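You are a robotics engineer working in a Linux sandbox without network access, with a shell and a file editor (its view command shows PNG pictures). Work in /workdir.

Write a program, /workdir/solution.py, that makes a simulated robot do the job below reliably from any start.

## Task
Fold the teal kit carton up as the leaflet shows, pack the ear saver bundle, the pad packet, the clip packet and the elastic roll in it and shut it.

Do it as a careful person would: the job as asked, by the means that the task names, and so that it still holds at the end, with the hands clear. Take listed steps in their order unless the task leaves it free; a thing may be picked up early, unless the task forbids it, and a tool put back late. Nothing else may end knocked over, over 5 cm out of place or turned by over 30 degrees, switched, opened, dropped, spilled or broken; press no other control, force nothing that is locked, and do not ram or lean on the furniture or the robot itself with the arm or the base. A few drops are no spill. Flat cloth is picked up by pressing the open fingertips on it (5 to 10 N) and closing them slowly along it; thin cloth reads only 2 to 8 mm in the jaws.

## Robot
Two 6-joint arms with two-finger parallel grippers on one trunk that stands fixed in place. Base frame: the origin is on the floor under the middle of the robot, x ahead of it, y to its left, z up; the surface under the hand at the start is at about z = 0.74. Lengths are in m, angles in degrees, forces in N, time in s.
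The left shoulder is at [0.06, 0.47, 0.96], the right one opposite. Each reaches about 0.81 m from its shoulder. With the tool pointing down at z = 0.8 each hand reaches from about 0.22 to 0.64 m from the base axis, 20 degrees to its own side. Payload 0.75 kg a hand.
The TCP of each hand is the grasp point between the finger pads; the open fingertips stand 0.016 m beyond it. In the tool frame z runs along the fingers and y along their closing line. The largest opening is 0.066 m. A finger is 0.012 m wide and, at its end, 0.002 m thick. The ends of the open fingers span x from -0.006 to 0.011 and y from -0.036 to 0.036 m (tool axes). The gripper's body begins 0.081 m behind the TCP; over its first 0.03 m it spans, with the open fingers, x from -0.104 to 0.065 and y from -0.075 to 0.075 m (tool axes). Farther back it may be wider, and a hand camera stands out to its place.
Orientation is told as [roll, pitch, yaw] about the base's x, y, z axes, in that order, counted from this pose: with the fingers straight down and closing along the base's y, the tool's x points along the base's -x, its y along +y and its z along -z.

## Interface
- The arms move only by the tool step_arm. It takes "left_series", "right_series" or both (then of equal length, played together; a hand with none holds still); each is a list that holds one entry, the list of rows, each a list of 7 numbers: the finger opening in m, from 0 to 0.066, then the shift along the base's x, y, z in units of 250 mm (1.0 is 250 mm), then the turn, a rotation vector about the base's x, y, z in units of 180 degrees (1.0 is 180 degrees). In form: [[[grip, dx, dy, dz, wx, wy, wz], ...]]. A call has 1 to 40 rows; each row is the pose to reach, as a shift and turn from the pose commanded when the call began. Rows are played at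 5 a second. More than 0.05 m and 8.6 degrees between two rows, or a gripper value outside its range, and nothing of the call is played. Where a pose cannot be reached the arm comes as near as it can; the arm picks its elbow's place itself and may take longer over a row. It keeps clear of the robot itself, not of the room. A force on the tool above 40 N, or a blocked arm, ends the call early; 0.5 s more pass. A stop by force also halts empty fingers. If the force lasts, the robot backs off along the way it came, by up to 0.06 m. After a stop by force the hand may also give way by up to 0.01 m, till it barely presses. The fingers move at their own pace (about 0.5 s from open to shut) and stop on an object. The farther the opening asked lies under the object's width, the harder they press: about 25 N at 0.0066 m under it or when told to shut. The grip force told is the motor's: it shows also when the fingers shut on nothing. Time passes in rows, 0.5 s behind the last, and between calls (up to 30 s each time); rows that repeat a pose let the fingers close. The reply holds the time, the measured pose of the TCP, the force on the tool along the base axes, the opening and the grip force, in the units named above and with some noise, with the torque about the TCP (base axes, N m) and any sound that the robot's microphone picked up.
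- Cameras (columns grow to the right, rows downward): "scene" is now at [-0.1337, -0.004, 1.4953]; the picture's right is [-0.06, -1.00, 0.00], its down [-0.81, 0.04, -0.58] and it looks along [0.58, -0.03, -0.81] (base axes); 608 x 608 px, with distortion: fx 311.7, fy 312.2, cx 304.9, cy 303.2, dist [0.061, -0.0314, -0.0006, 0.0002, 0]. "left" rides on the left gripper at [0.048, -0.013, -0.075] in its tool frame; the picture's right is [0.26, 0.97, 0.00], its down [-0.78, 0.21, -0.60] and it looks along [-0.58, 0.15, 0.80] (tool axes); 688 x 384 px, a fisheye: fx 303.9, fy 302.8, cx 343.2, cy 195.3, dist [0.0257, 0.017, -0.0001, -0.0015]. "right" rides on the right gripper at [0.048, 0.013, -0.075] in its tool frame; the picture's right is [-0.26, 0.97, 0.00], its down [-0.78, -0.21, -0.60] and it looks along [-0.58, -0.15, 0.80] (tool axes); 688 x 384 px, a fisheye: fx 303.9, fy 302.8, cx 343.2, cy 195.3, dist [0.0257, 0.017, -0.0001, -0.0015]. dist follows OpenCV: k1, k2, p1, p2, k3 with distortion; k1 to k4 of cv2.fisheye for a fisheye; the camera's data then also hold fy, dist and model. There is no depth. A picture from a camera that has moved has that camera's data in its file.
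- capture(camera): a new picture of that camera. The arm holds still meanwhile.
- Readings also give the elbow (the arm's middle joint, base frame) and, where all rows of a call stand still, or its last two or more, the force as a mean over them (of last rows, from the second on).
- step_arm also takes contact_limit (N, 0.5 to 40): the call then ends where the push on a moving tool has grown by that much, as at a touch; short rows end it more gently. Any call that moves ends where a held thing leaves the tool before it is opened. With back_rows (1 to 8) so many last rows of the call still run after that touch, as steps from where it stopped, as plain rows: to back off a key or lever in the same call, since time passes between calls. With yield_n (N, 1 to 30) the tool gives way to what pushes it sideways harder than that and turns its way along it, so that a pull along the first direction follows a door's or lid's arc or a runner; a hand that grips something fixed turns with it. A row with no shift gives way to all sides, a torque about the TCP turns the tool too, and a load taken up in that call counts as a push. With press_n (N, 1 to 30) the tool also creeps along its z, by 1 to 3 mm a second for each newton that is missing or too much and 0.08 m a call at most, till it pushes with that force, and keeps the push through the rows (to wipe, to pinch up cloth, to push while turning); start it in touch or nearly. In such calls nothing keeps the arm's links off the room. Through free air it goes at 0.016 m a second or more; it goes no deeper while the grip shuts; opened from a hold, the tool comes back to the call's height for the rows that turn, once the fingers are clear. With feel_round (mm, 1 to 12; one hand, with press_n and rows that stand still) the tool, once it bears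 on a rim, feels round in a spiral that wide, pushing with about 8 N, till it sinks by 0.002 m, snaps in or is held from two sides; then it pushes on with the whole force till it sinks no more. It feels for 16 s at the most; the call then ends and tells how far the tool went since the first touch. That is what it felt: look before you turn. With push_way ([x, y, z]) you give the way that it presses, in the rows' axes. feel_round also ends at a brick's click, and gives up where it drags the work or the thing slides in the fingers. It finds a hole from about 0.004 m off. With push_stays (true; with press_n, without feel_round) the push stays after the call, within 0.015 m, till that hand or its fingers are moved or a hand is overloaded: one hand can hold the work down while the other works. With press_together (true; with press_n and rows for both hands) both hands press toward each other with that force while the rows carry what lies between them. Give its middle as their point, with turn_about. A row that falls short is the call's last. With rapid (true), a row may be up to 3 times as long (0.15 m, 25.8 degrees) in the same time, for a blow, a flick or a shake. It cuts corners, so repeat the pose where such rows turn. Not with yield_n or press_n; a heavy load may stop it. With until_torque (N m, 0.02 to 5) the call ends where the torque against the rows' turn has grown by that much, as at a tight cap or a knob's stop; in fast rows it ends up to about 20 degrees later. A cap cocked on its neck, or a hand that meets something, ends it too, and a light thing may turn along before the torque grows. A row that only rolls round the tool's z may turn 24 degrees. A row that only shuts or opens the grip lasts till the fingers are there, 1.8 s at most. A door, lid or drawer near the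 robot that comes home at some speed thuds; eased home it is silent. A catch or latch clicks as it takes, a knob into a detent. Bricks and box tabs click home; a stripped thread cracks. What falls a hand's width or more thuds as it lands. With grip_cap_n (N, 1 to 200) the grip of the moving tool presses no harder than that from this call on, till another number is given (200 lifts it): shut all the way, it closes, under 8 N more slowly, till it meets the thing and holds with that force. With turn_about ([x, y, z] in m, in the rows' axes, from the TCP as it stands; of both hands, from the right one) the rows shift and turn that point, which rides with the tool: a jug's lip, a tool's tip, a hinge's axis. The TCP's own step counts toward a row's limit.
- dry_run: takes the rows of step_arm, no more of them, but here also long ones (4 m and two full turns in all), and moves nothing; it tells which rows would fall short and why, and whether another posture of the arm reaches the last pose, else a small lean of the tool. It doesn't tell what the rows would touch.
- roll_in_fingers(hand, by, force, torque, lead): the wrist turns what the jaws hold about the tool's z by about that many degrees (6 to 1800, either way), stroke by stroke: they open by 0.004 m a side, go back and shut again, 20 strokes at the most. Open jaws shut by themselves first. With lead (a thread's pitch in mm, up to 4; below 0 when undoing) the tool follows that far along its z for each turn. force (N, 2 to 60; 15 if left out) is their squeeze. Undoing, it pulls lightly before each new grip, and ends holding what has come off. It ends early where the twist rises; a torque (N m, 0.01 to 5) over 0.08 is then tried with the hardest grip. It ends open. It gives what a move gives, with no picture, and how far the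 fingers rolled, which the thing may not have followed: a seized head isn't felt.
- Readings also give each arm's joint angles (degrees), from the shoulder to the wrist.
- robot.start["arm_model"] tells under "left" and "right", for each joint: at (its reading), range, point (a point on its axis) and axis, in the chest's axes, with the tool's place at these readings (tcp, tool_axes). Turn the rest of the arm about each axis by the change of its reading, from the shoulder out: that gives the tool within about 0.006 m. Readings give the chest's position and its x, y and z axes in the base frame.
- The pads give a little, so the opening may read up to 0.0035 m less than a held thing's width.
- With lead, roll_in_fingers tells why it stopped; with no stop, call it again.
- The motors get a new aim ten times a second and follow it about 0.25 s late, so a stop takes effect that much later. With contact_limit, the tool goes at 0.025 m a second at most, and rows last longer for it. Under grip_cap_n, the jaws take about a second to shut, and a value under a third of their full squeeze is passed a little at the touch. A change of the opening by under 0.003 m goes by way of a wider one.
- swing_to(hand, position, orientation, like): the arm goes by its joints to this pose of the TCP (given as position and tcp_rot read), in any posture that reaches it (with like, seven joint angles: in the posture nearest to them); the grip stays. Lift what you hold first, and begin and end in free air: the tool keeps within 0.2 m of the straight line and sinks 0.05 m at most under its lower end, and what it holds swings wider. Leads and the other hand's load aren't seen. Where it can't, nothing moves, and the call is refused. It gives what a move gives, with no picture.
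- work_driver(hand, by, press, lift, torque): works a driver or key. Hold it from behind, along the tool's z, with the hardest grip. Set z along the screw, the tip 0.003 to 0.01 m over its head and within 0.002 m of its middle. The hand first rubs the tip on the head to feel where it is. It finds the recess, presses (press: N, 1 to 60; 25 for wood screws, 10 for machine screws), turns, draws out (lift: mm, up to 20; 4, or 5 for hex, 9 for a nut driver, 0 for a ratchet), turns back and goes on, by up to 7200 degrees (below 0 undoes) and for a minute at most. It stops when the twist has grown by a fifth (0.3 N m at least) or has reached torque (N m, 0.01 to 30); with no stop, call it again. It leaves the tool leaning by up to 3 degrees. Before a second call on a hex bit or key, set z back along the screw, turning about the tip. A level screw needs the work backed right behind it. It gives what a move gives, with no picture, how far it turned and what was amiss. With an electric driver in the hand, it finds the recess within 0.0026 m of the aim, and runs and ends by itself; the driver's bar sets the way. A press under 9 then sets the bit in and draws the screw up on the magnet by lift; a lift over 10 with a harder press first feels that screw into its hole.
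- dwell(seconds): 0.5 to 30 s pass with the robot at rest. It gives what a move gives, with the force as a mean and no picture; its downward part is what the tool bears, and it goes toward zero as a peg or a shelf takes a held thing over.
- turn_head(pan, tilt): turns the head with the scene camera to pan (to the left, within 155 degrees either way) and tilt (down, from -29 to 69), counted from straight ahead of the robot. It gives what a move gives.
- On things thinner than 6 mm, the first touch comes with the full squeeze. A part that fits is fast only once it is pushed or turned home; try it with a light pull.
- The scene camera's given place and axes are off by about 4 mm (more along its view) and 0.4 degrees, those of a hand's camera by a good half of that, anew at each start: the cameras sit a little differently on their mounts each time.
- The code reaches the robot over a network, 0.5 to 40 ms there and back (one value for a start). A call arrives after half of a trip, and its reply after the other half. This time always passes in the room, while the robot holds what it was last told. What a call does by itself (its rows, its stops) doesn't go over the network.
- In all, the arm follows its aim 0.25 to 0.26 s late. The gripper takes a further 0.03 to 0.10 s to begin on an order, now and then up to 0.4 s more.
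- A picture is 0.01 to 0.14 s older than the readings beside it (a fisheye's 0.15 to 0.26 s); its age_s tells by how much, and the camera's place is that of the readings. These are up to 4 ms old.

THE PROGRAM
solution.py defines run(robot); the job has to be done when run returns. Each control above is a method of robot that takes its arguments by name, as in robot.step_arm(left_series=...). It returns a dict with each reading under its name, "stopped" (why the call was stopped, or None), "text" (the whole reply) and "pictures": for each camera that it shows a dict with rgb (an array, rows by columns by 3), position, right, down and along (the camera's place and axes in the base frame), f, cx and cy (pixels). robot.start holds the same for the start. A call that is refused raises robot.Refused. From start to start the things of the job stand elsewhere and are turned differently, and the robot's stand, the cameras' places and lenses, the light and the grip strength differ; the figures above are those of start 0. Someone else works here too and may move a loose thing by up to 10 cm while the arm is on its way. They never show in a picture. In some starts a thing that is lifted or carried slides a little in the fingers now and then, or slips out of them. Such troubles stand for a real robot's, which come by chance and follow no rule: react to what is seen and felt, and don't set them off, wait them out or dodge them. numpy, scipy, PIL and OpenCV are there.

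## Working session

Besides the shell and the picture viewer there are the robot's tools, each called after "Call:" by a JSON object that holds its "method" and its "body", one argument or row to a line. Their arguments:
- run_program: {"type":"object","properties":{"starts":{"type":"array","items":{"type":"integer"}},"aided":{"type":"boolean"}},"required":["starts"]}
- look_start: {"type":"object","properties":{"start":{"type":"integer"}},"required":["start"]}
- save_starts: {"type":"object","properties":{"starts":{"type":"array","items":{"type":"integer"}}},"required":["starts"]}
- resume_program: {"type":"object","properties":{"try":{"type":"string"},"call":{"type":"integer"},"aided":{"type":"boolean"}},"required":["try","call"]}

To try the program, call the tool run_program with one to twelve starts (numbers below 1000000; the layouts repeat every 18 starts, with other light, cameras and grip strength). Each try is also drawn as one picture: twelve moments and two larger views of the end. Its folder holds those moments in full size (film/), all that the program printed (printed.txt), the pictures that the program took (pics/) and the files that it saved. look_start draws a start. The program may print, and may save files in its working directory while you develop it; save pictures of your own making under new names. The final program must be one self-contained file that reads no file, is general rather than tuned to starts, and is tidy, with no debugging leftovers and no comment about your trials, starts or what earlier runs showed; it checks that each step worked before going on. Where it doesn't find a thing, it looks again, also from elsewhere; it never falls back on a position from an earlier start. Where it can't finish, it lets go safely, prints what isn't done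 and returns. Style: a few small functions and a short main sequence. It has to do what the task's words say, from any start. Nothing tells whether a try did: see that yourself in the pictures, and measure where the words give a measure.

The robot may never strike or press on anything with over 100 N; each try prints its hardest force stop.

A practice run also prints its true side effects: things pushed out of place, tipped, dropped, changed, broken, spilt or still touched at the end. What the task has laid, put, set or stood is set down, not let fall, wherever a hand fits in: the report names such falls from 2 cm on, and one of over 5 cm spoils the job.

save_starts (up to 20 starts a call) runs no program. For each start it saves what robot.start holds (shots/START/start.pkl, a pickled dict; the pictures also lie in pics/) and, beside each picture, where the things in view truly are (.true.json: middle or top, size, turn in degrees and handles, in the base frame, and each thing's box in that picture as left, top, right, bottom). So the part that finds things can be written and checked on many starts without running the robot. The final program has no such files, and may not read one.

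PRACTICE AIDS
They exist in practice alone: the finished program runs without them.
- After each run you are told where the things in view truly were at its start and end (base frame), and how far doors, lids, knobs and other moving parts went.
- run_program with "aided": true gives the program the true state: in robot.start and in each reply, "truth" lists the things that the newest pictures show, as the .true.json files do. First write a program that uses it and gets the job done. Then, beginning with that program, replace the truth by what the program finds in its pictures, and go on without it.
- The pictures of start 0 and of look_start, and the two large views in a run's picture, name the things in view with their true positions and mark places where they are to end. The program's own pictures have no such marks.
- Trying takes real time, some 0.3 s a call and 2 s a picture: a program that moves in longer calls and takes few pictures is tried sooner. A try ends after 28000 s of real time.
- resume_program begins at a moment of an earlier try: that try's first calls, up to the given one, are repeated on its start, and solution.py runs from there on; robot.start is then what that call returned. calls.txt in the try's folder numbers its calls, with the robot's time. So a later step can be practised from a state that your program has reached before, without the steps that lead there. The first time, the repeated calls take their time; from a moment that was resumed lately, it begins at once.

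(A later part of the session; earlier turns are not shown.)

```bash
cd /workdir; ls; wc -l src/*.py; cat src/a_arm.py
```

```text
H.pkl
cal7.pkl
cam.py
dry.py
ex.py
fork0.py
geo0.py
head.py
lay.py
lg.py
lib0.py
lib1.py
lib2.py
lj.py
looks.pkl
m1.py
m2.py
m3.py
mk.py
mk.sh
mkset.py
mont.py
old
pics
pt.py
runs
sc.py
shots
solution.py
src
start0
t.py
vis0.py
vt.py
  262 src/a_arm.py
  131 src/b_carton.py
   40 src/b_kit.py
  248 src/c_see.py
   97 src/d_bench.py
  370 src/e_fold.py
  144 src/f_pack.py
   28 src/g_main.py
   58 src/x_debug.py
 1378 total
"""Folds the teal kit carton as its leaflet shows, packs the four parts of the kit in it and shuts it."""
import re
from collections import namedtuple
from contextlib import suppress
from functools import cached_property

import cv2
import numpy as np
from scipy import ndimage
from scipy.optimize import least_squares
from scipy.spatial import cKDTree
from scipy.spatial.transform import Rotation

X, Y, UP = np.eye(3)
TABLE = 0.74


class Failed(Exception):
    """A step could not be done."""


# ---------------------------------------------------------------- geometry

def unit(v):
    return np.asarray(v, float) / np.linalg.norm(v)


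def turn(axis, degrees):
    return Rotation.from_rotvec(np.radians(degrees) * np.asarray(axis, float)).as_matrix()


def toward(a, b, degrees):
    """Direction a, turned by so many degrees toward the direction b that is square to it."""
    return a * np.cos(np.radians(degrees)) + b * np.sin(np.radians(degrees))


def tool(along, closing):
    """Tool axes with the fingers pointing along one direction and closing along another."""
    z = unit(along)
    y = unit(closing - z * (closing @ z))
    return np.stack([np.cross(y, z), y, z], 1)


def leaning(heading, lean):
    """Tool axes with the fingers pointing down and, by lean degrees, toward a level heading."""
    return tool(toward(-UP, heading, lean), np.cross(UP, heading))


# ---------------------------------------------------------------- arms

DOWN = np.diag([-1.0, 1.0, -1.0])
SHOULDER = {'left': np.array([0.06, 0.47, 0.96]), 'right': np.array([0.06, -0.47, 0.96])}
DECK = np.array([0.187, 0, 0.842])
UPPER_ARM, FOREARM, WRIST_TO_TCP, TCP_TO_TIP, ELBOW_BEND = 0.30585, 0.3, 0.1998, 0.016, 11.227
FLANGE = turn(Y, -90) @ DOWN
JOINT_STIFFNESS = np.array([145, 265, 227, 100, 100, 10.4])
EASY_JOINTS = np.array([[-120, -70, 30, -170, 15, -170], [120, 66, 142, 170, 122, 170]])


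def links(side, q):
    """For joint angles q: the TCP, the tool axes, and each joint's axis and place."""
    waist = turn(UP, q[0])
    forearm = waist @ turn(Y, q[1] + q[2] - 90)
    rolled = forearm @ turn(X, q[3])
    axes = rolled @ turn(Y, q[4]) @ turn(X, q[5]) @ FLANGE
    elbow = SHOULDER[side] + toward(UP, waist[:, 0], q[1] + ELBOW_BEND) * UPPER_ARM
    wrist = elbow + forearm[:, 0] * FOREARM
    hinges = np.array([UP, waist[:, 1], waist[:, 1], forearm[:, 0], rolled[:, 1], axes[:, 2]])
    return wrist + axes[:, 2] * WRIST_TO_TCP, axes, hinges, np.array([SHOULDER[side]] * 2 + [elbow] + [wrist] * 3)


def forward(side, q):
    return links(side, q)[:2]


def inverse(side, tcp, axes):
    wrist = tcp - axes[:, 2] * WRIST_TO_TCP - SHOULDER[side]
    out = np.hypot(*wrist[:2])
    far = min(np.linalg.norm(wrist), UPPER_ARM + FOREARM - 1e-4)
    waist = np.degrees(np.arctan2(wrist[1], wrist[0]))
    rise = np.arccos((UPPER_ARM ** 2 + far ** 2 - FOREARM ** 2) / (2 * UPPER_ARM * far))
    inner = np.arccos((UPPER_ARM ** 2 + FOREARM ** 2 - far ** 2) / (2 * UPPER_ARM * FOREARM))
    shoulder = np.degrees(np.arctan2(out, wrist[2]) - rise) - ELBOW_BEND
    elbow = 180 - np.degrees(inner) + ELBOW_BEND
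    m = (turn(UP, waist) @ turn(Y, shoulder + elbow - 90)).T @ axes @ FLANGE.T
    hand = np.arctan2(m[1, 0], -m[2, 0]), np.arccos(np.clip(m[0, 0], -1, 1)), np.arctan2(m[0, 1], m[0, 2])
    return np.array([waist, shoulder, elbow, *np.degrees(hand)])


def lag(side, q, motion=0.0, push=np.zeros(3)):
    """Degrees by which the soft joints stay off their command, from weight, friction and a push at the tips."""
    tcp, axes, hinges, places = links(side, q)
    upper, fore = np.sin(np.radians(q[1] + ELBOW_BEND)), np.sin(np.radians(q[1] + q[2]))
    hand = hinges @ np.cross(UP, axes[:, 2])
    sag = np.array([0, 1.03 * upper + 0.78 * fore, 0.38 * fore, 0, 0, 0]) + hand * [0, 0.12, 0.21, 0.19, 0.13, 0]
    friction = np.array([0.16, 0.57 + 0.42 * sag[1], 0.4 + 0.09 * sag[2], 0.14, 0.23, 0.19])
    torque = np.cross(hinges, tcp + axes[:, 2] * TCP_TO_TIP - places) @ push
    return sag - motion * friction - np.degrees(torque / JOINT_STIFFNESS)


def within_a_row(start, goal):
    """The pose nearest to goal that one row may reach from start."""
    shift, spin = goal[0] - start[0], Rotation.from_matrix(goal[1] @ start[1].T).as_rotvec()
    return (start[0] + shift / max(1, np.linalg.norm(shift) / 0.048),
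            Rotation.from_rotvec(spin / max(1, np.linalg.norm(spin) / 0.14)).as_matrix() @ start[1])


class Aim:
    """Where a fingertip is to be: finger -1 or 1, or 0 for the middle between them.

    The jaws are expected to stand at gap and are told to go to gap less squeeze.
    """

    def __init__(self, tip, axes, gap=0.0, finger=0, push=np.zeros(3), squeeze=0.0):
        self.tip, self.axes, self.gap = np.asarray(tip, float), axes, gap
        self.finger, self.push, self.squeeze = finger, push, squeeze

    def but(self, **changes):
        return Aim(**{**vars(self), **changes})

    def moved(self, shift):
        return self.but(tip=self.tip + shift, push=np.zeros(3))

    def point(self, finger, gap):
        return self.tip + self.axes[:, 1] * (finger * gap - self.finger * self.gap) / 2

    def joints(self, side):
        return inverse(side, self.point(0, 0) - self.axes[:, 2] * TCP_TO_TIP, self.axes)

    def steps_to(self, goal, step, swing):
        start = self.point(goal.finger, goal.gap)
        spin = Rotation.from_matrix(goal.axes @ self.axes.T).as_rotvec()
        count = 1 + int(max(np.linalg.norm(goal.tip - start) / step, np.degrees(np.linalg.norm(spin)) / swing,
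                            np.linalg.norm(goal.push - self.push) / 5))
        return [goal.but(tip=start + (goal.tip - start) * f, push=self.push + (goal.push - self.push) * f,
                         axes=Rotation.from_rotvec(spin * f).as_matrix() @ self.axes)
                for f in np.arange(1, count + 1) / count]


class Hand:
    """One arm, moved by the true place of its fingertips."""

    def __init__(self, robot, side):
        self.robot, self.side, self.reply = robot, side, robot.start
        self.offsets = np.zeros(6)
        self.aim = self.here().but(gap=np.clip(self.width, 0, 0.066))
        self.command = self.other = None
        self.clicks = 0

    @property
    def width(self):
        return self.reply[self.side + '_width']

    @property
    def grip(self):
        return self.reply[self.side + '_grip_force']

    def read_joints(self):
        axes = Rotation.from_euler('xyz', self.reply[self.side + '_tcp_rot'], degrees=True).as_matrix() @ DOWN
        return inverse(self.side, np.array(self.reply[self.side + '_position']), axes)

    def here(self):
        tcp, axes = forward(self.side, self.read_joints() + self.offsets)
        return Aim(tcp + axes[:, 2] * TCP_TO_TIP, axes, self.width)

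    def error(self):
        """How far the fingertip stays off its aim."""
        return self.here().point(self.aim.finger, self.aim.gap) - self.aim.tip

    def leeway(self, *aims):
        """The degrees that the most strained joint has to spare at these aims."""
        q = np.array([aim.joints(self.side) for aim in aims])
        return np.minimum(q - EASY_JOINTS[0], EASY_JOINTS[1] - q).min()

    def swing(self, aim):
        """Goes to the aim by the joints, which also makes the arm's commanded pose known."""
        q = aim.joints(self.side)
        tcp, axes = forward(self.side, q - self.offsets - lag(self.side, q))
        angles = Rotation.from_matrix(axes @ DOWN).as_euler('xyz', degrees=True)
        self.reply = self.other.reply = self.robot.swing_to(hand=self.side, position=tcp.tolist(),
                                                            orientation=angles.tolist())
        self.command = tcp, axes
        self.aim = self.aim.but(tip=aim.point(0, 0), axes=aim.axes, finger=0, push=np.zeros(3))
        return not self.reply['stopped']

    def row(self, pose, gap):
        origin, axes = self.command
        return [float(np.clip(gap, 0, 0.066)), *((pose[0] - origin) / 0.25).tolist(),
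                *(Rotation.from_matrix(pose[1] @ axes.T).as_rotvec() / np.pi).tolist()]

    def can_reach(self, aim):
        """Whether the joints have leeway at the aim and the robot lets the hand come down on it."""
        if self.leeway(aim) < 0:
            return False
        joints = [aim.moved(UP * height).joints(self.side) - self.offsets for height in (0.075, 0)]
        reply = self.robot.dry_run(**{self.side + '_series': [[self.row(forward(self.side, q), aim.gap) for q in joints]]})
        return 'fall short' not in reply['text']

    def play(self, aims, **options):
        """Plays one row for each aim and returns how many of them are done with."""
        joints = np.array([aim.joints(self.side) for aim in [self.aim] + aims])
        motion = np.clip(np.diff(joints, axis=0) / 0.03, -1, 1)
        arrived = np.flatnonzero(~motion[1:].any(1)) + 1
        motion[arrived] = motion[arrived - 1]
        rows, pose = [], self.command
        for q, moving, aim in zip(joints[1:], motion, aims):
            pose = within_a_row(pose, forward(self.side, q - self.offsets - lag(self.side, q, moving, aim.push)))
            rows.append(self.row(pose, aim.gap - aim.squeeze))
        self.reply = self.other.reply = self.robot.step_arm(**{self.side + '_series': [rows]}, **options)
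        self.clicks += self.reply.get('heard', '').count('click')
        short = next((text for key, text in self.reply.items() if 'out of reach' in key), None)
        if not self.reply['stopped'] and not short:
            self.aim, self.command = aims[-1], pose
            return len(aims)
        say('STOP', len(rows), (self.reply['stopped'] or short)[:80])  # DEBUG
        row = re.search(r'row (\d+)', self.reply['stopped'] or short)
        last = min(int(row[1]), len(aims)) if row else len(aims)
        self.aim, held = aims[last - 1], self.other.aim
        self.take_stock()
        if held.push.any():
            self.other.go(held)
        return last if short else last - 1

    def take_stock(self):
        """Makes the commanded poses of both arms known again, since a stop of either resets both."""
        for _ in range(4):
            if all(hand.swing(hand.here()) for hand in (self, self.other)):
                return
        raise Failed('the arms keep stopping')

    def go(self, *goals, step=0.025, swing=7, wait=0, cap=None):
        """Moves through the goals, waits so many rows at the last, and carries on after a jolt has stopped it."""
        aims = []
        for start, goal in zip((self.aim,) + goals, goals):
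            aims += start.steps_to(goal, step, swing)
        aims += aims[-1:] * (2 + wait)
        stops = 0
        while aims:
            done = self.play(aims[:40], **({'grip_cap_n': cap} if cap else {}))
            stopped, aims = done < len(aims[:40]), aims[done:]
            if stopped:
                stops += 1
                if stops > 4:
                    raise Failed(f'the {self.side} arm is blocked')
                aims = self.aim.steps_to(aims[0], step, swing) + aims[1:]

    def rise(self, height=0.08):
        self.go(self.aim.moved(UP * height))

    def shut(self, force=27):
        self.go(self.aim.but(tip=self.aim.point(0, 0), finger=0, gap=0.0), wait=3, cap=force)
        return self.width

    def open(self, gap):
        self.go(self.aim.but(tip=self.aim.point(0, 0), finger=0, gap=gap, squeeze=0.0))

    def press(self, point, axes, force=22):
        """Sets the shut fingers on a point and leaves them pressing down there."""
        aim = Aim(point, axes)
        self.go(aim.moved(UP * 0.08), aim.moved(UP * 0.006))
        self.go(aim.but(push=-UP * force), step=0.003)
```

```bash
cd /workdir; cat src/e_fold.py
```

```text
# ---------------------------------------------------------------- folding

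class Fork:
    """The open hand astride a flat panel: one fingertip pins the card inside the crease, the other works the edge."""

    def __init__(self, hand, carton, name, along):
        self.hand, self.panel = hand, PANELS[name]
        self.crease_point = self.panel.crease + abs(np.cross(self.panel.out, UP)) * along
        self.width = ((self.panel.outline - self.panel.crease) @ self.panel.out).max()
        self.out, self.sign = carton.axes @ self.panel.out, self.panel.out @ (X - Y)
        self.span = (self.width + 0.067) / 2
        inside = self.crease_point - self.panel.out * (self.span - self.width) + UP * CARD
        self.perch, self.pin = carton.on(self.panel.parent, inside), carton.at(*inside)
        self.level, self.flat = 0.0, carton.folds[name] < 9

    def aim(self, roll, gap, force, squeeze=0.0, draw=0):
        axes = tool(toward(-UP, self.out, roll), toward(self.out, UP, roll) * self.sign)
        return Aim(self.pin.copy(), axes, gap, -self.sign, -UP * force - self.out * draw, squeeze)

    def above(self, height=0.075):
        return self.aim(0, 0.066, 0).but(tip=self.perch + UP * height)

    def leeway(self):
        """Degrees that the joints have to spare, or less where the hand comes close to the robot's deck."""
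        aims = [self.aim(roll, 0.05, 0).moved(-self.out * drag) for roll in (-5, 48) for drag in (0, 0.02)]
        return min(self.hand.leeway(*aims), 400 * (self.above().point(0, 0)[0] - DECK[0] - 0.088))

    def height(self, finger):
        return self.hand.here().point(finger * self.sign, self.span)[2]

    def follow(self):
        self.pin += self.out * ((self.hand.here().point(-self.sign, self.hand.width) - self.pin) @ self.out)

    def feel(self):
        """Touches the card with one fingertip and the table with the other to learn where both bear."""
        hand, aim = self.hand, self.aim
        hand.go(self.above(0.008), aim(0, 0.066, 0).moved(UP * 0.008), step=0.015)
        hand.go(aim(0, 0.066, 13), step=0.002)
        self.pin[2] = self.height(-1)
        if not self.flat:
            return
        hand.go(aim(-5.5, 0.066, 13).but(tip=self.pin + UP * 0.003), swing=3)
        table = self.height(1)
        level = np.degrees((table - self.pin[2]) / self.span)
        hand.go(aim(level + 1, 0.066, 15))
        self.level = level + 0.4 - np.degrees((self.height(1) - table) / self.span)
        rep(hand, 'table %.1f card %.1f level %.1f' % (table * 1000 - 740, self.pin[2] * 1000 - 740, self.level))  # DEBUG

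    def nip(self):
        gap = min(self.span, self.hand.width - 0.006)
        self.hand.go(self.aim(self.level, gap, 15, gap), wait=4, cap=10)
        self.follow()
        rep(self.hand, 'nip')  # DEBUG
        return self.hand.width

    def rock_by_ear(self):
        """Lets the pinning finger slide into the slit beside the ear and rocks the side wall by both edges of that ear."""
        hand, aim = self.hand, self.aim
        self.feel()
        self.nip()
        hand.go(aim(self.level + 1, 0.052, 15, 0.012), wait=3, cap=200)
        rep(hand, 'slit %.1f' % (self.height(-1) * 1000 - 740))  # DEBUG
        self.follow()
        hand.go(*[aim(roll, 0.047, 0, 0.007).moved(UP * 0.003) for roll in (0, 50)], swing=5)
        rep(hand, 'top')  # DEBUG
        hand.go(aim(20, 0.047, 0, 0.007), *[aim(18, 0.055, 0)] * 3, aim(35, 0.055, 0), *[aim(35, 0.016, 0)] * 3)
        prise = aim(-18, 0.016, 12).but(tip=self.pin + self.out * 0.016, finger=self.sign)
        hand.go(prise)
        rep(hand, 'prised')  # DEBUG
        hand.go(prise.moved(UP * 0.02), self.above(), step=0.015)
        rep(hand, 'free')  # DEBUG

    def rock(self, unbroken):
        """Rocks the nipped edge up over the pinning finger and lets it spring back; tells whether the edge came along.

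        An unbroken crease needs a harder nip, to which dragging the card adds the table's friction.
        """
        hand, aim, gap = self.hand, self.aim, self.hand.width
        stages, force = [], 30 if self.out @ (self.pin - SHOULDER[hand.side]) < 0 else 21
        for roll in (0, 0, 2, 5, 8, 11, 14, 17, 20, 23) if unbroken else ():
            self.pin -= self.out * 0.004
            stages.append(aim(self.level + roll, gap, force, 0.013, 5))
        hand.go(*stages, aim(self.level + 48, gap, 17, 0.013), cap=14)
        rep(hand, 'top')  # DEBUG
        self.follow()
        held, gap, wide = hand.grip > 5, hand.width, min(0.066, hand.width + 0.016)
        hand.go(aim(20, gap, 14, 0.003), *[aim(12, wide, 12)] * 2, aim(self.level, wide, 15), cap=10)
        return held

    def fold(self):
        """Closes the jaws on the half-raised panel while rocking it past upright; tells whether they now hold it."""
        hand, aim = self.hand, self.aim
        first, *gaps = np.linspace(0.74 * self.width, 0.006, 6)
        hand.go(*[aim(self.level, first, 14, 0.003)] * 3, aim(25, first, 15, 0.006),
                *[aim(min(46, 32 + 7 * i), gap, 14, 0.004) for i, gap in enumerate(gaps)],
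                aim(46, CARD, 12, CARD), wait=3, cap=27)
        rep(hand, 'face')  # DEBUG
        self.follow()
        hand.go(aim(0, CARD, 4, CARD))
        return 0.001 < hand.width < 0.005

    def take(self):
        """Works the panel up until the jaws hold it upright; tells whether they do."""
        self.feel()
        for unbroken in (self.flat, False, False):
            gap = self.nip()
            if gap < 0.7 * self.width:
                break
            if not self.rock(unbroken) and gap > 0.8 * self.width:
                return False
        return gap > 0.001 and self.fold()

    def carry(self, place):
        self.out = place.axes @ self.panel.out
        self.pin[:2] = (place.at(*self.crease_point) - self.out * CARD / 2)[:2]
        self.hand.go(self.aim(0, CARD, 2, CARD), step=0.012, swing=3)
        rep(self.hand, 'carried')  # DEBUG

    def let_go(self):
        gaps = np.minimum(self.hand.width + np.array([0.01, 0.02, 0.032]), 0.066)
        self.hand.go(*[self.aim(0, gap, 4) for gap in gaps], self.aim(0, gaps[-1], 0).moved(UP * 0.008))

    def crease(self, last_gap):
        """Steps back from the folded panel and presses it nearly flat, so that it springs back to upright."""
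        hand, aim = self.hand, self.aim
        self.pin -= self.out * (self.width - 0.007)
        hand.go(aim(0, 0.066, 0).moved(UP * 0.008))
        hand.go(aim(0, 0.066, 15), step=0.003)
        stages = [aim(roll, gap / 1000, 15) for roll, gap in [(0, 60), (3, 54), (10, 50), (22, 47), (34, 43)]]
        stages += [aim(44, gap, 15) for gap in np.linspace(0.039, last_gap, 6)]
        hand.go(*stages, wait=22, cap=14)
        rep(hand, 'over')  # DEBUG
        hand.go(*stages[::-1], stages[0].moved(UP * 0.003))


def easiest_fork(bench, name):
    """The fork that the arm reaches best, which for a side wall that still lies flat is at one of its ears."""
    on_side = (-0.12, 0.12) if bench.carton.folds[name] < 9 else np.arange(-0.06, 0.061, 0.02)
    alongs = {'side': on_side, 'wing': [0.25]}.get(name[0], [0.0])
    forks = [Fork(bench.right, bench.carton, name, along) for along in sorted(alongs, key=abs)]
    return max(forks, key=lambda fork: min(fork.leeway(), 10))


def stand_up(bench, name, place, last_gap=None):
    """Folds a flat panel up, draws the carton by it to a place and, with a last gap, creases the panel there."""
    for _ in range(10):
        above = easiest_fork(bench, name).above()
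        bench.right.go(above)
        bench.locate(bench.right, name)
        fork = easiest_fork(bench, name)
        if np.linalg.norm(fork.above().tip - above.tip) > 0.025:
            continue
        if fork.flat and name[0] == 'side':
            fork.rock_by_ear()
            bench.carton = bench.carton.folded({name: 17})
            continue
        held = fork.take()
        if held:
            fork.carry(place)
            bench.carton = place.folded({**bench.carton.folds, name: 90 if last_gap else 70})
        fork.let_go()
        if held and last_gap:
            fork.crease(last_gap)
        bench.right.go(bench.right.aim.moved(UP * (fork.perch[2] - TABLE + 0.07)), step=0.015)
        rep(bench.right, 'rest')  # DEBUG
        if held:
            return
    raise Failed('a panel would not come up')


def fold_sides(bench):
    if easiest_fork(bench, ('side', NEAR)).leeway() > 4:
        stand_up(bench, ('side', NEAR), Carton(0.378, -0.16, 178), 0.02)
        stand_up(bench, ('side', FAR), Carton(0.388, -0.12), 0.02)
    else:
        stand_up(bench, ('side', FAR), Carton(0.41, -0.13, 173), 0.02)
        stand_up(bench, ('side', NEAR), Carton(0.388, -0.12), 0.02)


# The sweeping fingertip's way round an ear's crease: mm inward and along the side wall, the gap, and the sideways lean.
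SWEEP = [(-31, 38, 0, 15), (-13, 45, 12, 12), (4, 46, 26, 6), (19, 42, 42, 0), (31, 33, 54, 0), (39, 20, 62, 0),
         (43, 5, 62, 0), (41, -10, 56, 0), (35, -22, 44, 0), (26, -27, 31, 0), (16, -28, 19, 0), (7, -28, 9, 0)]


def fold_ear(bench, hand, side, end):
    """Sweeps an ear round with one finger and pinches it against its side wall, so that it springs back to square."""
    for tries in range(3):
        if tries:
            bench.locate(hand)
        carton = bench.carton
        inward, ahead = -carton.axes[:, 0] * side, carton.axes[:, 1] * end
        hinge = carton.on(('side', side), np.array([(SIDE + 0.0185) * side, 0.0983 * end, 0]))
        path = [Aim(hinge + (inward * across + ahead * along) / 1000, turn(np.cross(UP, inward), lean) @ leaning(-ahead, 35),
                    gap / 1000, -side * end) for across, along, gap, lean in SWEEP]
        start = path[0].moved(-inward * 0.007 * tries)
        hand.go(start.moved(UP * 0.06), start)
        hand.go(*path[1:], path[-1].but(squeeze=0.005), step=0.012, wait=1, cap=27)
        rep(hand, 'ear over')  # DEBUG
        pinched = hand.width > 0.005
        hand.go(*path[:-8:-1], path[-7].moved(UP * 0.06))
        rep(hand, 'ear rest')  # DEBUG
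        if pinched:
            bench.carton = carton.folded({('ear', side, end): 92})
            return
    raise Failed('an ear would not fold')


def hold_down(hand, carton, along, lean, force=22):
    """Pins the carton's floor to the table, with the hand leaning out of the other one's way."""
    away = carton.axes[:, 1] * (1 if hand.side == 'left' else -1)
    hand.press(carton.at(0, along, CARD), tool(toward(-UP, away, lean), -carton.axes[:, 1]), force)
    rep(hand, 'hold')  # DEBUG


def fold_ears(bench):
    carton = bench.survey(0.05, ('side', NEAR), ('side', FAR))
    for hand, end in ((bench.right, BACK), (bench.left, FRONT)):
        hand.go(Aim(carton.at(0, 0.17 * end, 0.1), leaning(-carton.axes[:, 1] * end, 25), 0.066))
        hold_down(hand.other, carton, -0.05 * end, 27)
        bench.locate(hand)
        for side in (FAR, NEAR):
            fold_ear(bench, hand, side, end)
        hand.other.rise()
        carton = bench.carton


def astride_front(carton, ahead, height, lean, gap, pitch=15, down=0, squeeze=0):
    """The left hand across the front wall, with its inner fingertip so many mm outside the crease and over the table."""
    out = -carton.axes[:, 1]
    axes = tool(toward(-UP, -out, lean), toward(out, -UP, lean)) @ turn(Y, -pitch)
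    return Aim(carton.at(0.01, -END - ahead / 1000, height / 1000), axes, gap / 1000, -1, -UP * down, squeeze / 1000)


def front_grip(carton, down=3, lean=0):
    return astride_front(carton, -8.3, 8, lean, 10 - 0.8 * min(lean, 0), down=down, squeeze=30)


def get_under_front(bench):
    """Lifts the carton by a side wall, so that the left fingers can slide under the front panels."""
    left, right = bench.hands
    left.go(astride_front(bench.carton, 130, 80, 42, 0, 0))
    carton = bench.survey()
    grip = Aim(carton.at(SIDE, -0.04, 0.01), leaning(-carton.axes[:, 1], 0), 0.04)
    right.go(grip.moved(UP * 0.06), grip)
    if right.shut() < 0.001:
        raise Failed('the side wall is not in the fingers')
    right.go(right.aim.moved(UP * 0.028), step=0.007)
    left.go(astride_front(carton, 135, 30, 42, 0, 0), astride_front(carton, 125, 9, 42, 0, 0), astride_front(carton, 100, 9, 42, 0, 0))
    rep(left, 'under')  # DEBUG
    right.go(grip.but(gap=0.0).moved(UP * 0.003), step=0.007)
    right.open(0.04)
    right.rise(0.06)


def roll_front_wall(bench):
    """Lifts the front panels over the ears, rolls them down inside and draws the carton by them to the middle."""
    left = bench.left
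    get_under_front(bench)
    bench.locate(bench.right)
    carton = bench.carton
    hold_down(bench.right, carton, 0.04, 28, 25)
    left.go(*[astride_front(carton, *stage) for stage in [
        (96, 30, 45, 0, 0), (85, 48, 45, 0, 0), (60, 55, 45, 0, 0), (32, 70, 45, 20, 0), (8, 78, 45, 50, 0),
        (-10, 75, 45, 62, 0), (-28, 66, 42, 66, 5), (-40, 56, 35, 66, 10, 6), (-42, 44, 22, 60, 15, 10),
        (-36, 30, 10, 48, 15, 10), (-26, 18, 0, 32, 15, 8), (-17, 8, 0, 22, 15, 4)]], step=0.008, swing=4, cap=27)
    rep(left, 'rolled')  # DEBUG
    left.go(front_grip(carton), step=0.004, wait=3, cap=200)
    rep(left, 'pinch')  # DEBUG
    bench.right.rise()
    bench.carton = Carton(0.378, -0.02).folded({**carton.folds, 'front': 90, 'top': 85, 'inner': 95})
    bench.right.go(bench.right.aim.moved(UP * 0.02))
    left.go(front_grip(bench.carton), step=0.012, swing=3)
    rep(left, 'drawn')  # DEBUG


def lock_tabs(bench):
    """Shears the doubled front wall to and fro in the left fingers until both tabs have clicked into their slots."""
    left, carton = bench.left, bench.carton
    if left.clicks < 2:
        hold_down(bench.right, carton, 0.06, 28, 25)
        for force in (12, 15, 18, 18, 20):
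            if left.clicks < 2:
                left.go(front_grip(carton, force, -12), swing=3)
                rep(left, 'shear')  # DEBUG
                left.go(front_grip(carton, force + 4), swing=3, wait=2)
                rep(left, 'back')  # DEBUG
        bench.right.rise()
    if left.clicks < 2:
        raise Failed('the tabs would not click home')


def behind_lid(carton, wall, lid, along=0.054, lean=None):
    """The open right hand with its upper finger on the lid and, unless a lean is given, its lower on the back wall."""
    back = carton.axes[:, 1]
    lean = lean or np.degrees(np.arccos(along * np.sin(np.radians(lid)) / 0.066 + 0.01))
    tip = carton.folded({'back': wall, 'lid': lid}).on('lid', np.array([0, END + WALL + along, -CARD / 2]))
    return Aim(tip, tool(toward(-UP, -back, lean), toward(-back, UP, lean)), 0.066, 1)


def raise_back_wall(bench):
    """Tips the carton, so that the right fingers get under the lid's end, and swings lid and back wall upright."""
    left, right = bench.hands
    carton = bench.carton

    def under(wall, along=0.212):
        return behind_lid(carton, wall, 0, along, 42 + wall / 4).but(gap=0.0)

    right.go(under(20, 0.3), under(5, 0.28))
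    left.go(front_grip(carton, 0, 12).moved(UP * 0.012), swing=3)
    rep(left, 'tipped')  # DEBUG
    right.go(under(3), step=0.012)
    left.go(front_grip(carton, 2, 3), swing=3)
    left.go(astride_front(carton, -20, 10, 0, 36), astride_front(carton, -20, 80, 0, 66))
    bench.carton = carton
    bench.locate(left)
    carton = bench.carton
    left.press(carton.at(0.01, -0.098, 0.057), leaning(carton.axes[:, 1], 0), 20)
    rep(left, 'seated')  # DEBUG
    left.rise(0.03)
    hold_down(left, carton, 0.0, 18)
    right.go(*[under(wall) for wall in range(8, 89, 8)])
    rep(right, 'lid lifted')  # DEBUG
    right.go(*[under(wall) for wall in range(80, 15, -16)], under(16, 0.29), under(40, 0.29))
    left.rise()
    rep(right, 'lid rest')  # DEBUG
    bench.carton = carton.folded({'back': 24})
    bench.stand_by(left)


def fold_wings_and_flap(bench):
    stand_up(bench, ('wing', FAR), Carton(0.41, -0.02), 0.008)
    stand_up(bench, ('wing', NEAR), Carton(0.39, -0.02), 0.008)
    stand_up(bench, 'flap', Carton(0.372, -0.005))


def before_front(carton, ahead, height, down=0):
    return Aim(carton.at(0, -END - ahead / 1000, height / 1000), leaning(carton.axes[:, 1], 47), 0.066, push=-UP * down)


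def shut_lid(bench):
    """Swings the lid over with the right hand while the left keeps the box from sliding and then tucks the flap in."""
    left, right = bench.hands
    carton = bench.carton
    left.go(Aim(carton.at(0, -0.12, 0.12), leaning(carton.axes[:, 1], 5), 0.066))
    bench.locate(left)
    carton = bench.carton
    low = carton.folds['back'] - 8
    right.go(behind_lid(carton, 35, 0, 0.28, 35).but(gap=0.0), behind_lid(carton, low, 0, 0.25, 45).but(gap=0.0))
    left.go(before_front(carton, 40, 90), before_front(carton, 9, 40))
    right.go(behind_lid(carton, low, 0, 0.16, 48).but(gap=0.0), *[behind_lid(carton, *stage) for stage in [
        (35, 0, 0.15, 58), (55, 0, 0.14, 66), (70, 2, 0.1, 66), (80, 3, 0.054, 66)]])
    right.go(behind_lid(carton, 90, 8, lean=66), behind_lid(carton, 90, 22, lean=66), step=0.008)
    for lids in ((28, 35, 43, 50), (60, 68)):
        right.go(*[behind_lid(carton, 90, lid) for lid in lids], step=0.006)
        rep(right, 'lid %d' % lids[-1])  # DEBUG
    left.go(before_front(carton, 24, 50), before_front(carton, 24, 106))
    left.go(before_front(carton, -16, 106), step=0.006)
    rep(left, 'tuck')  # DEBUG
    left.go(before_front(carton, -15, 66), step=0.008)
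    right.go(behind_lid(carton, 90, 81).but(push=-UP * 4), step=0.004)
    rep(right, '81')  # DEBUG
    left.go(*[before_front(carton, *stage) for stage in [(20, 70), (20, 115), (-28, 115), (-28, 75)]])
    left.go(before_front(carton, -28, 62, 1), step=0.005, wait=25)
    rep(left, 'shut')  # DEBUG
    right.go(right.aim.moved(-right.aim.axes[:, 2] * 0.12))
    left.go(before_front(carton, -28, 90), before_front(carton, 60, 130))
    rep(left, 'free')  # DEBUG
    bench.stand_by()
```

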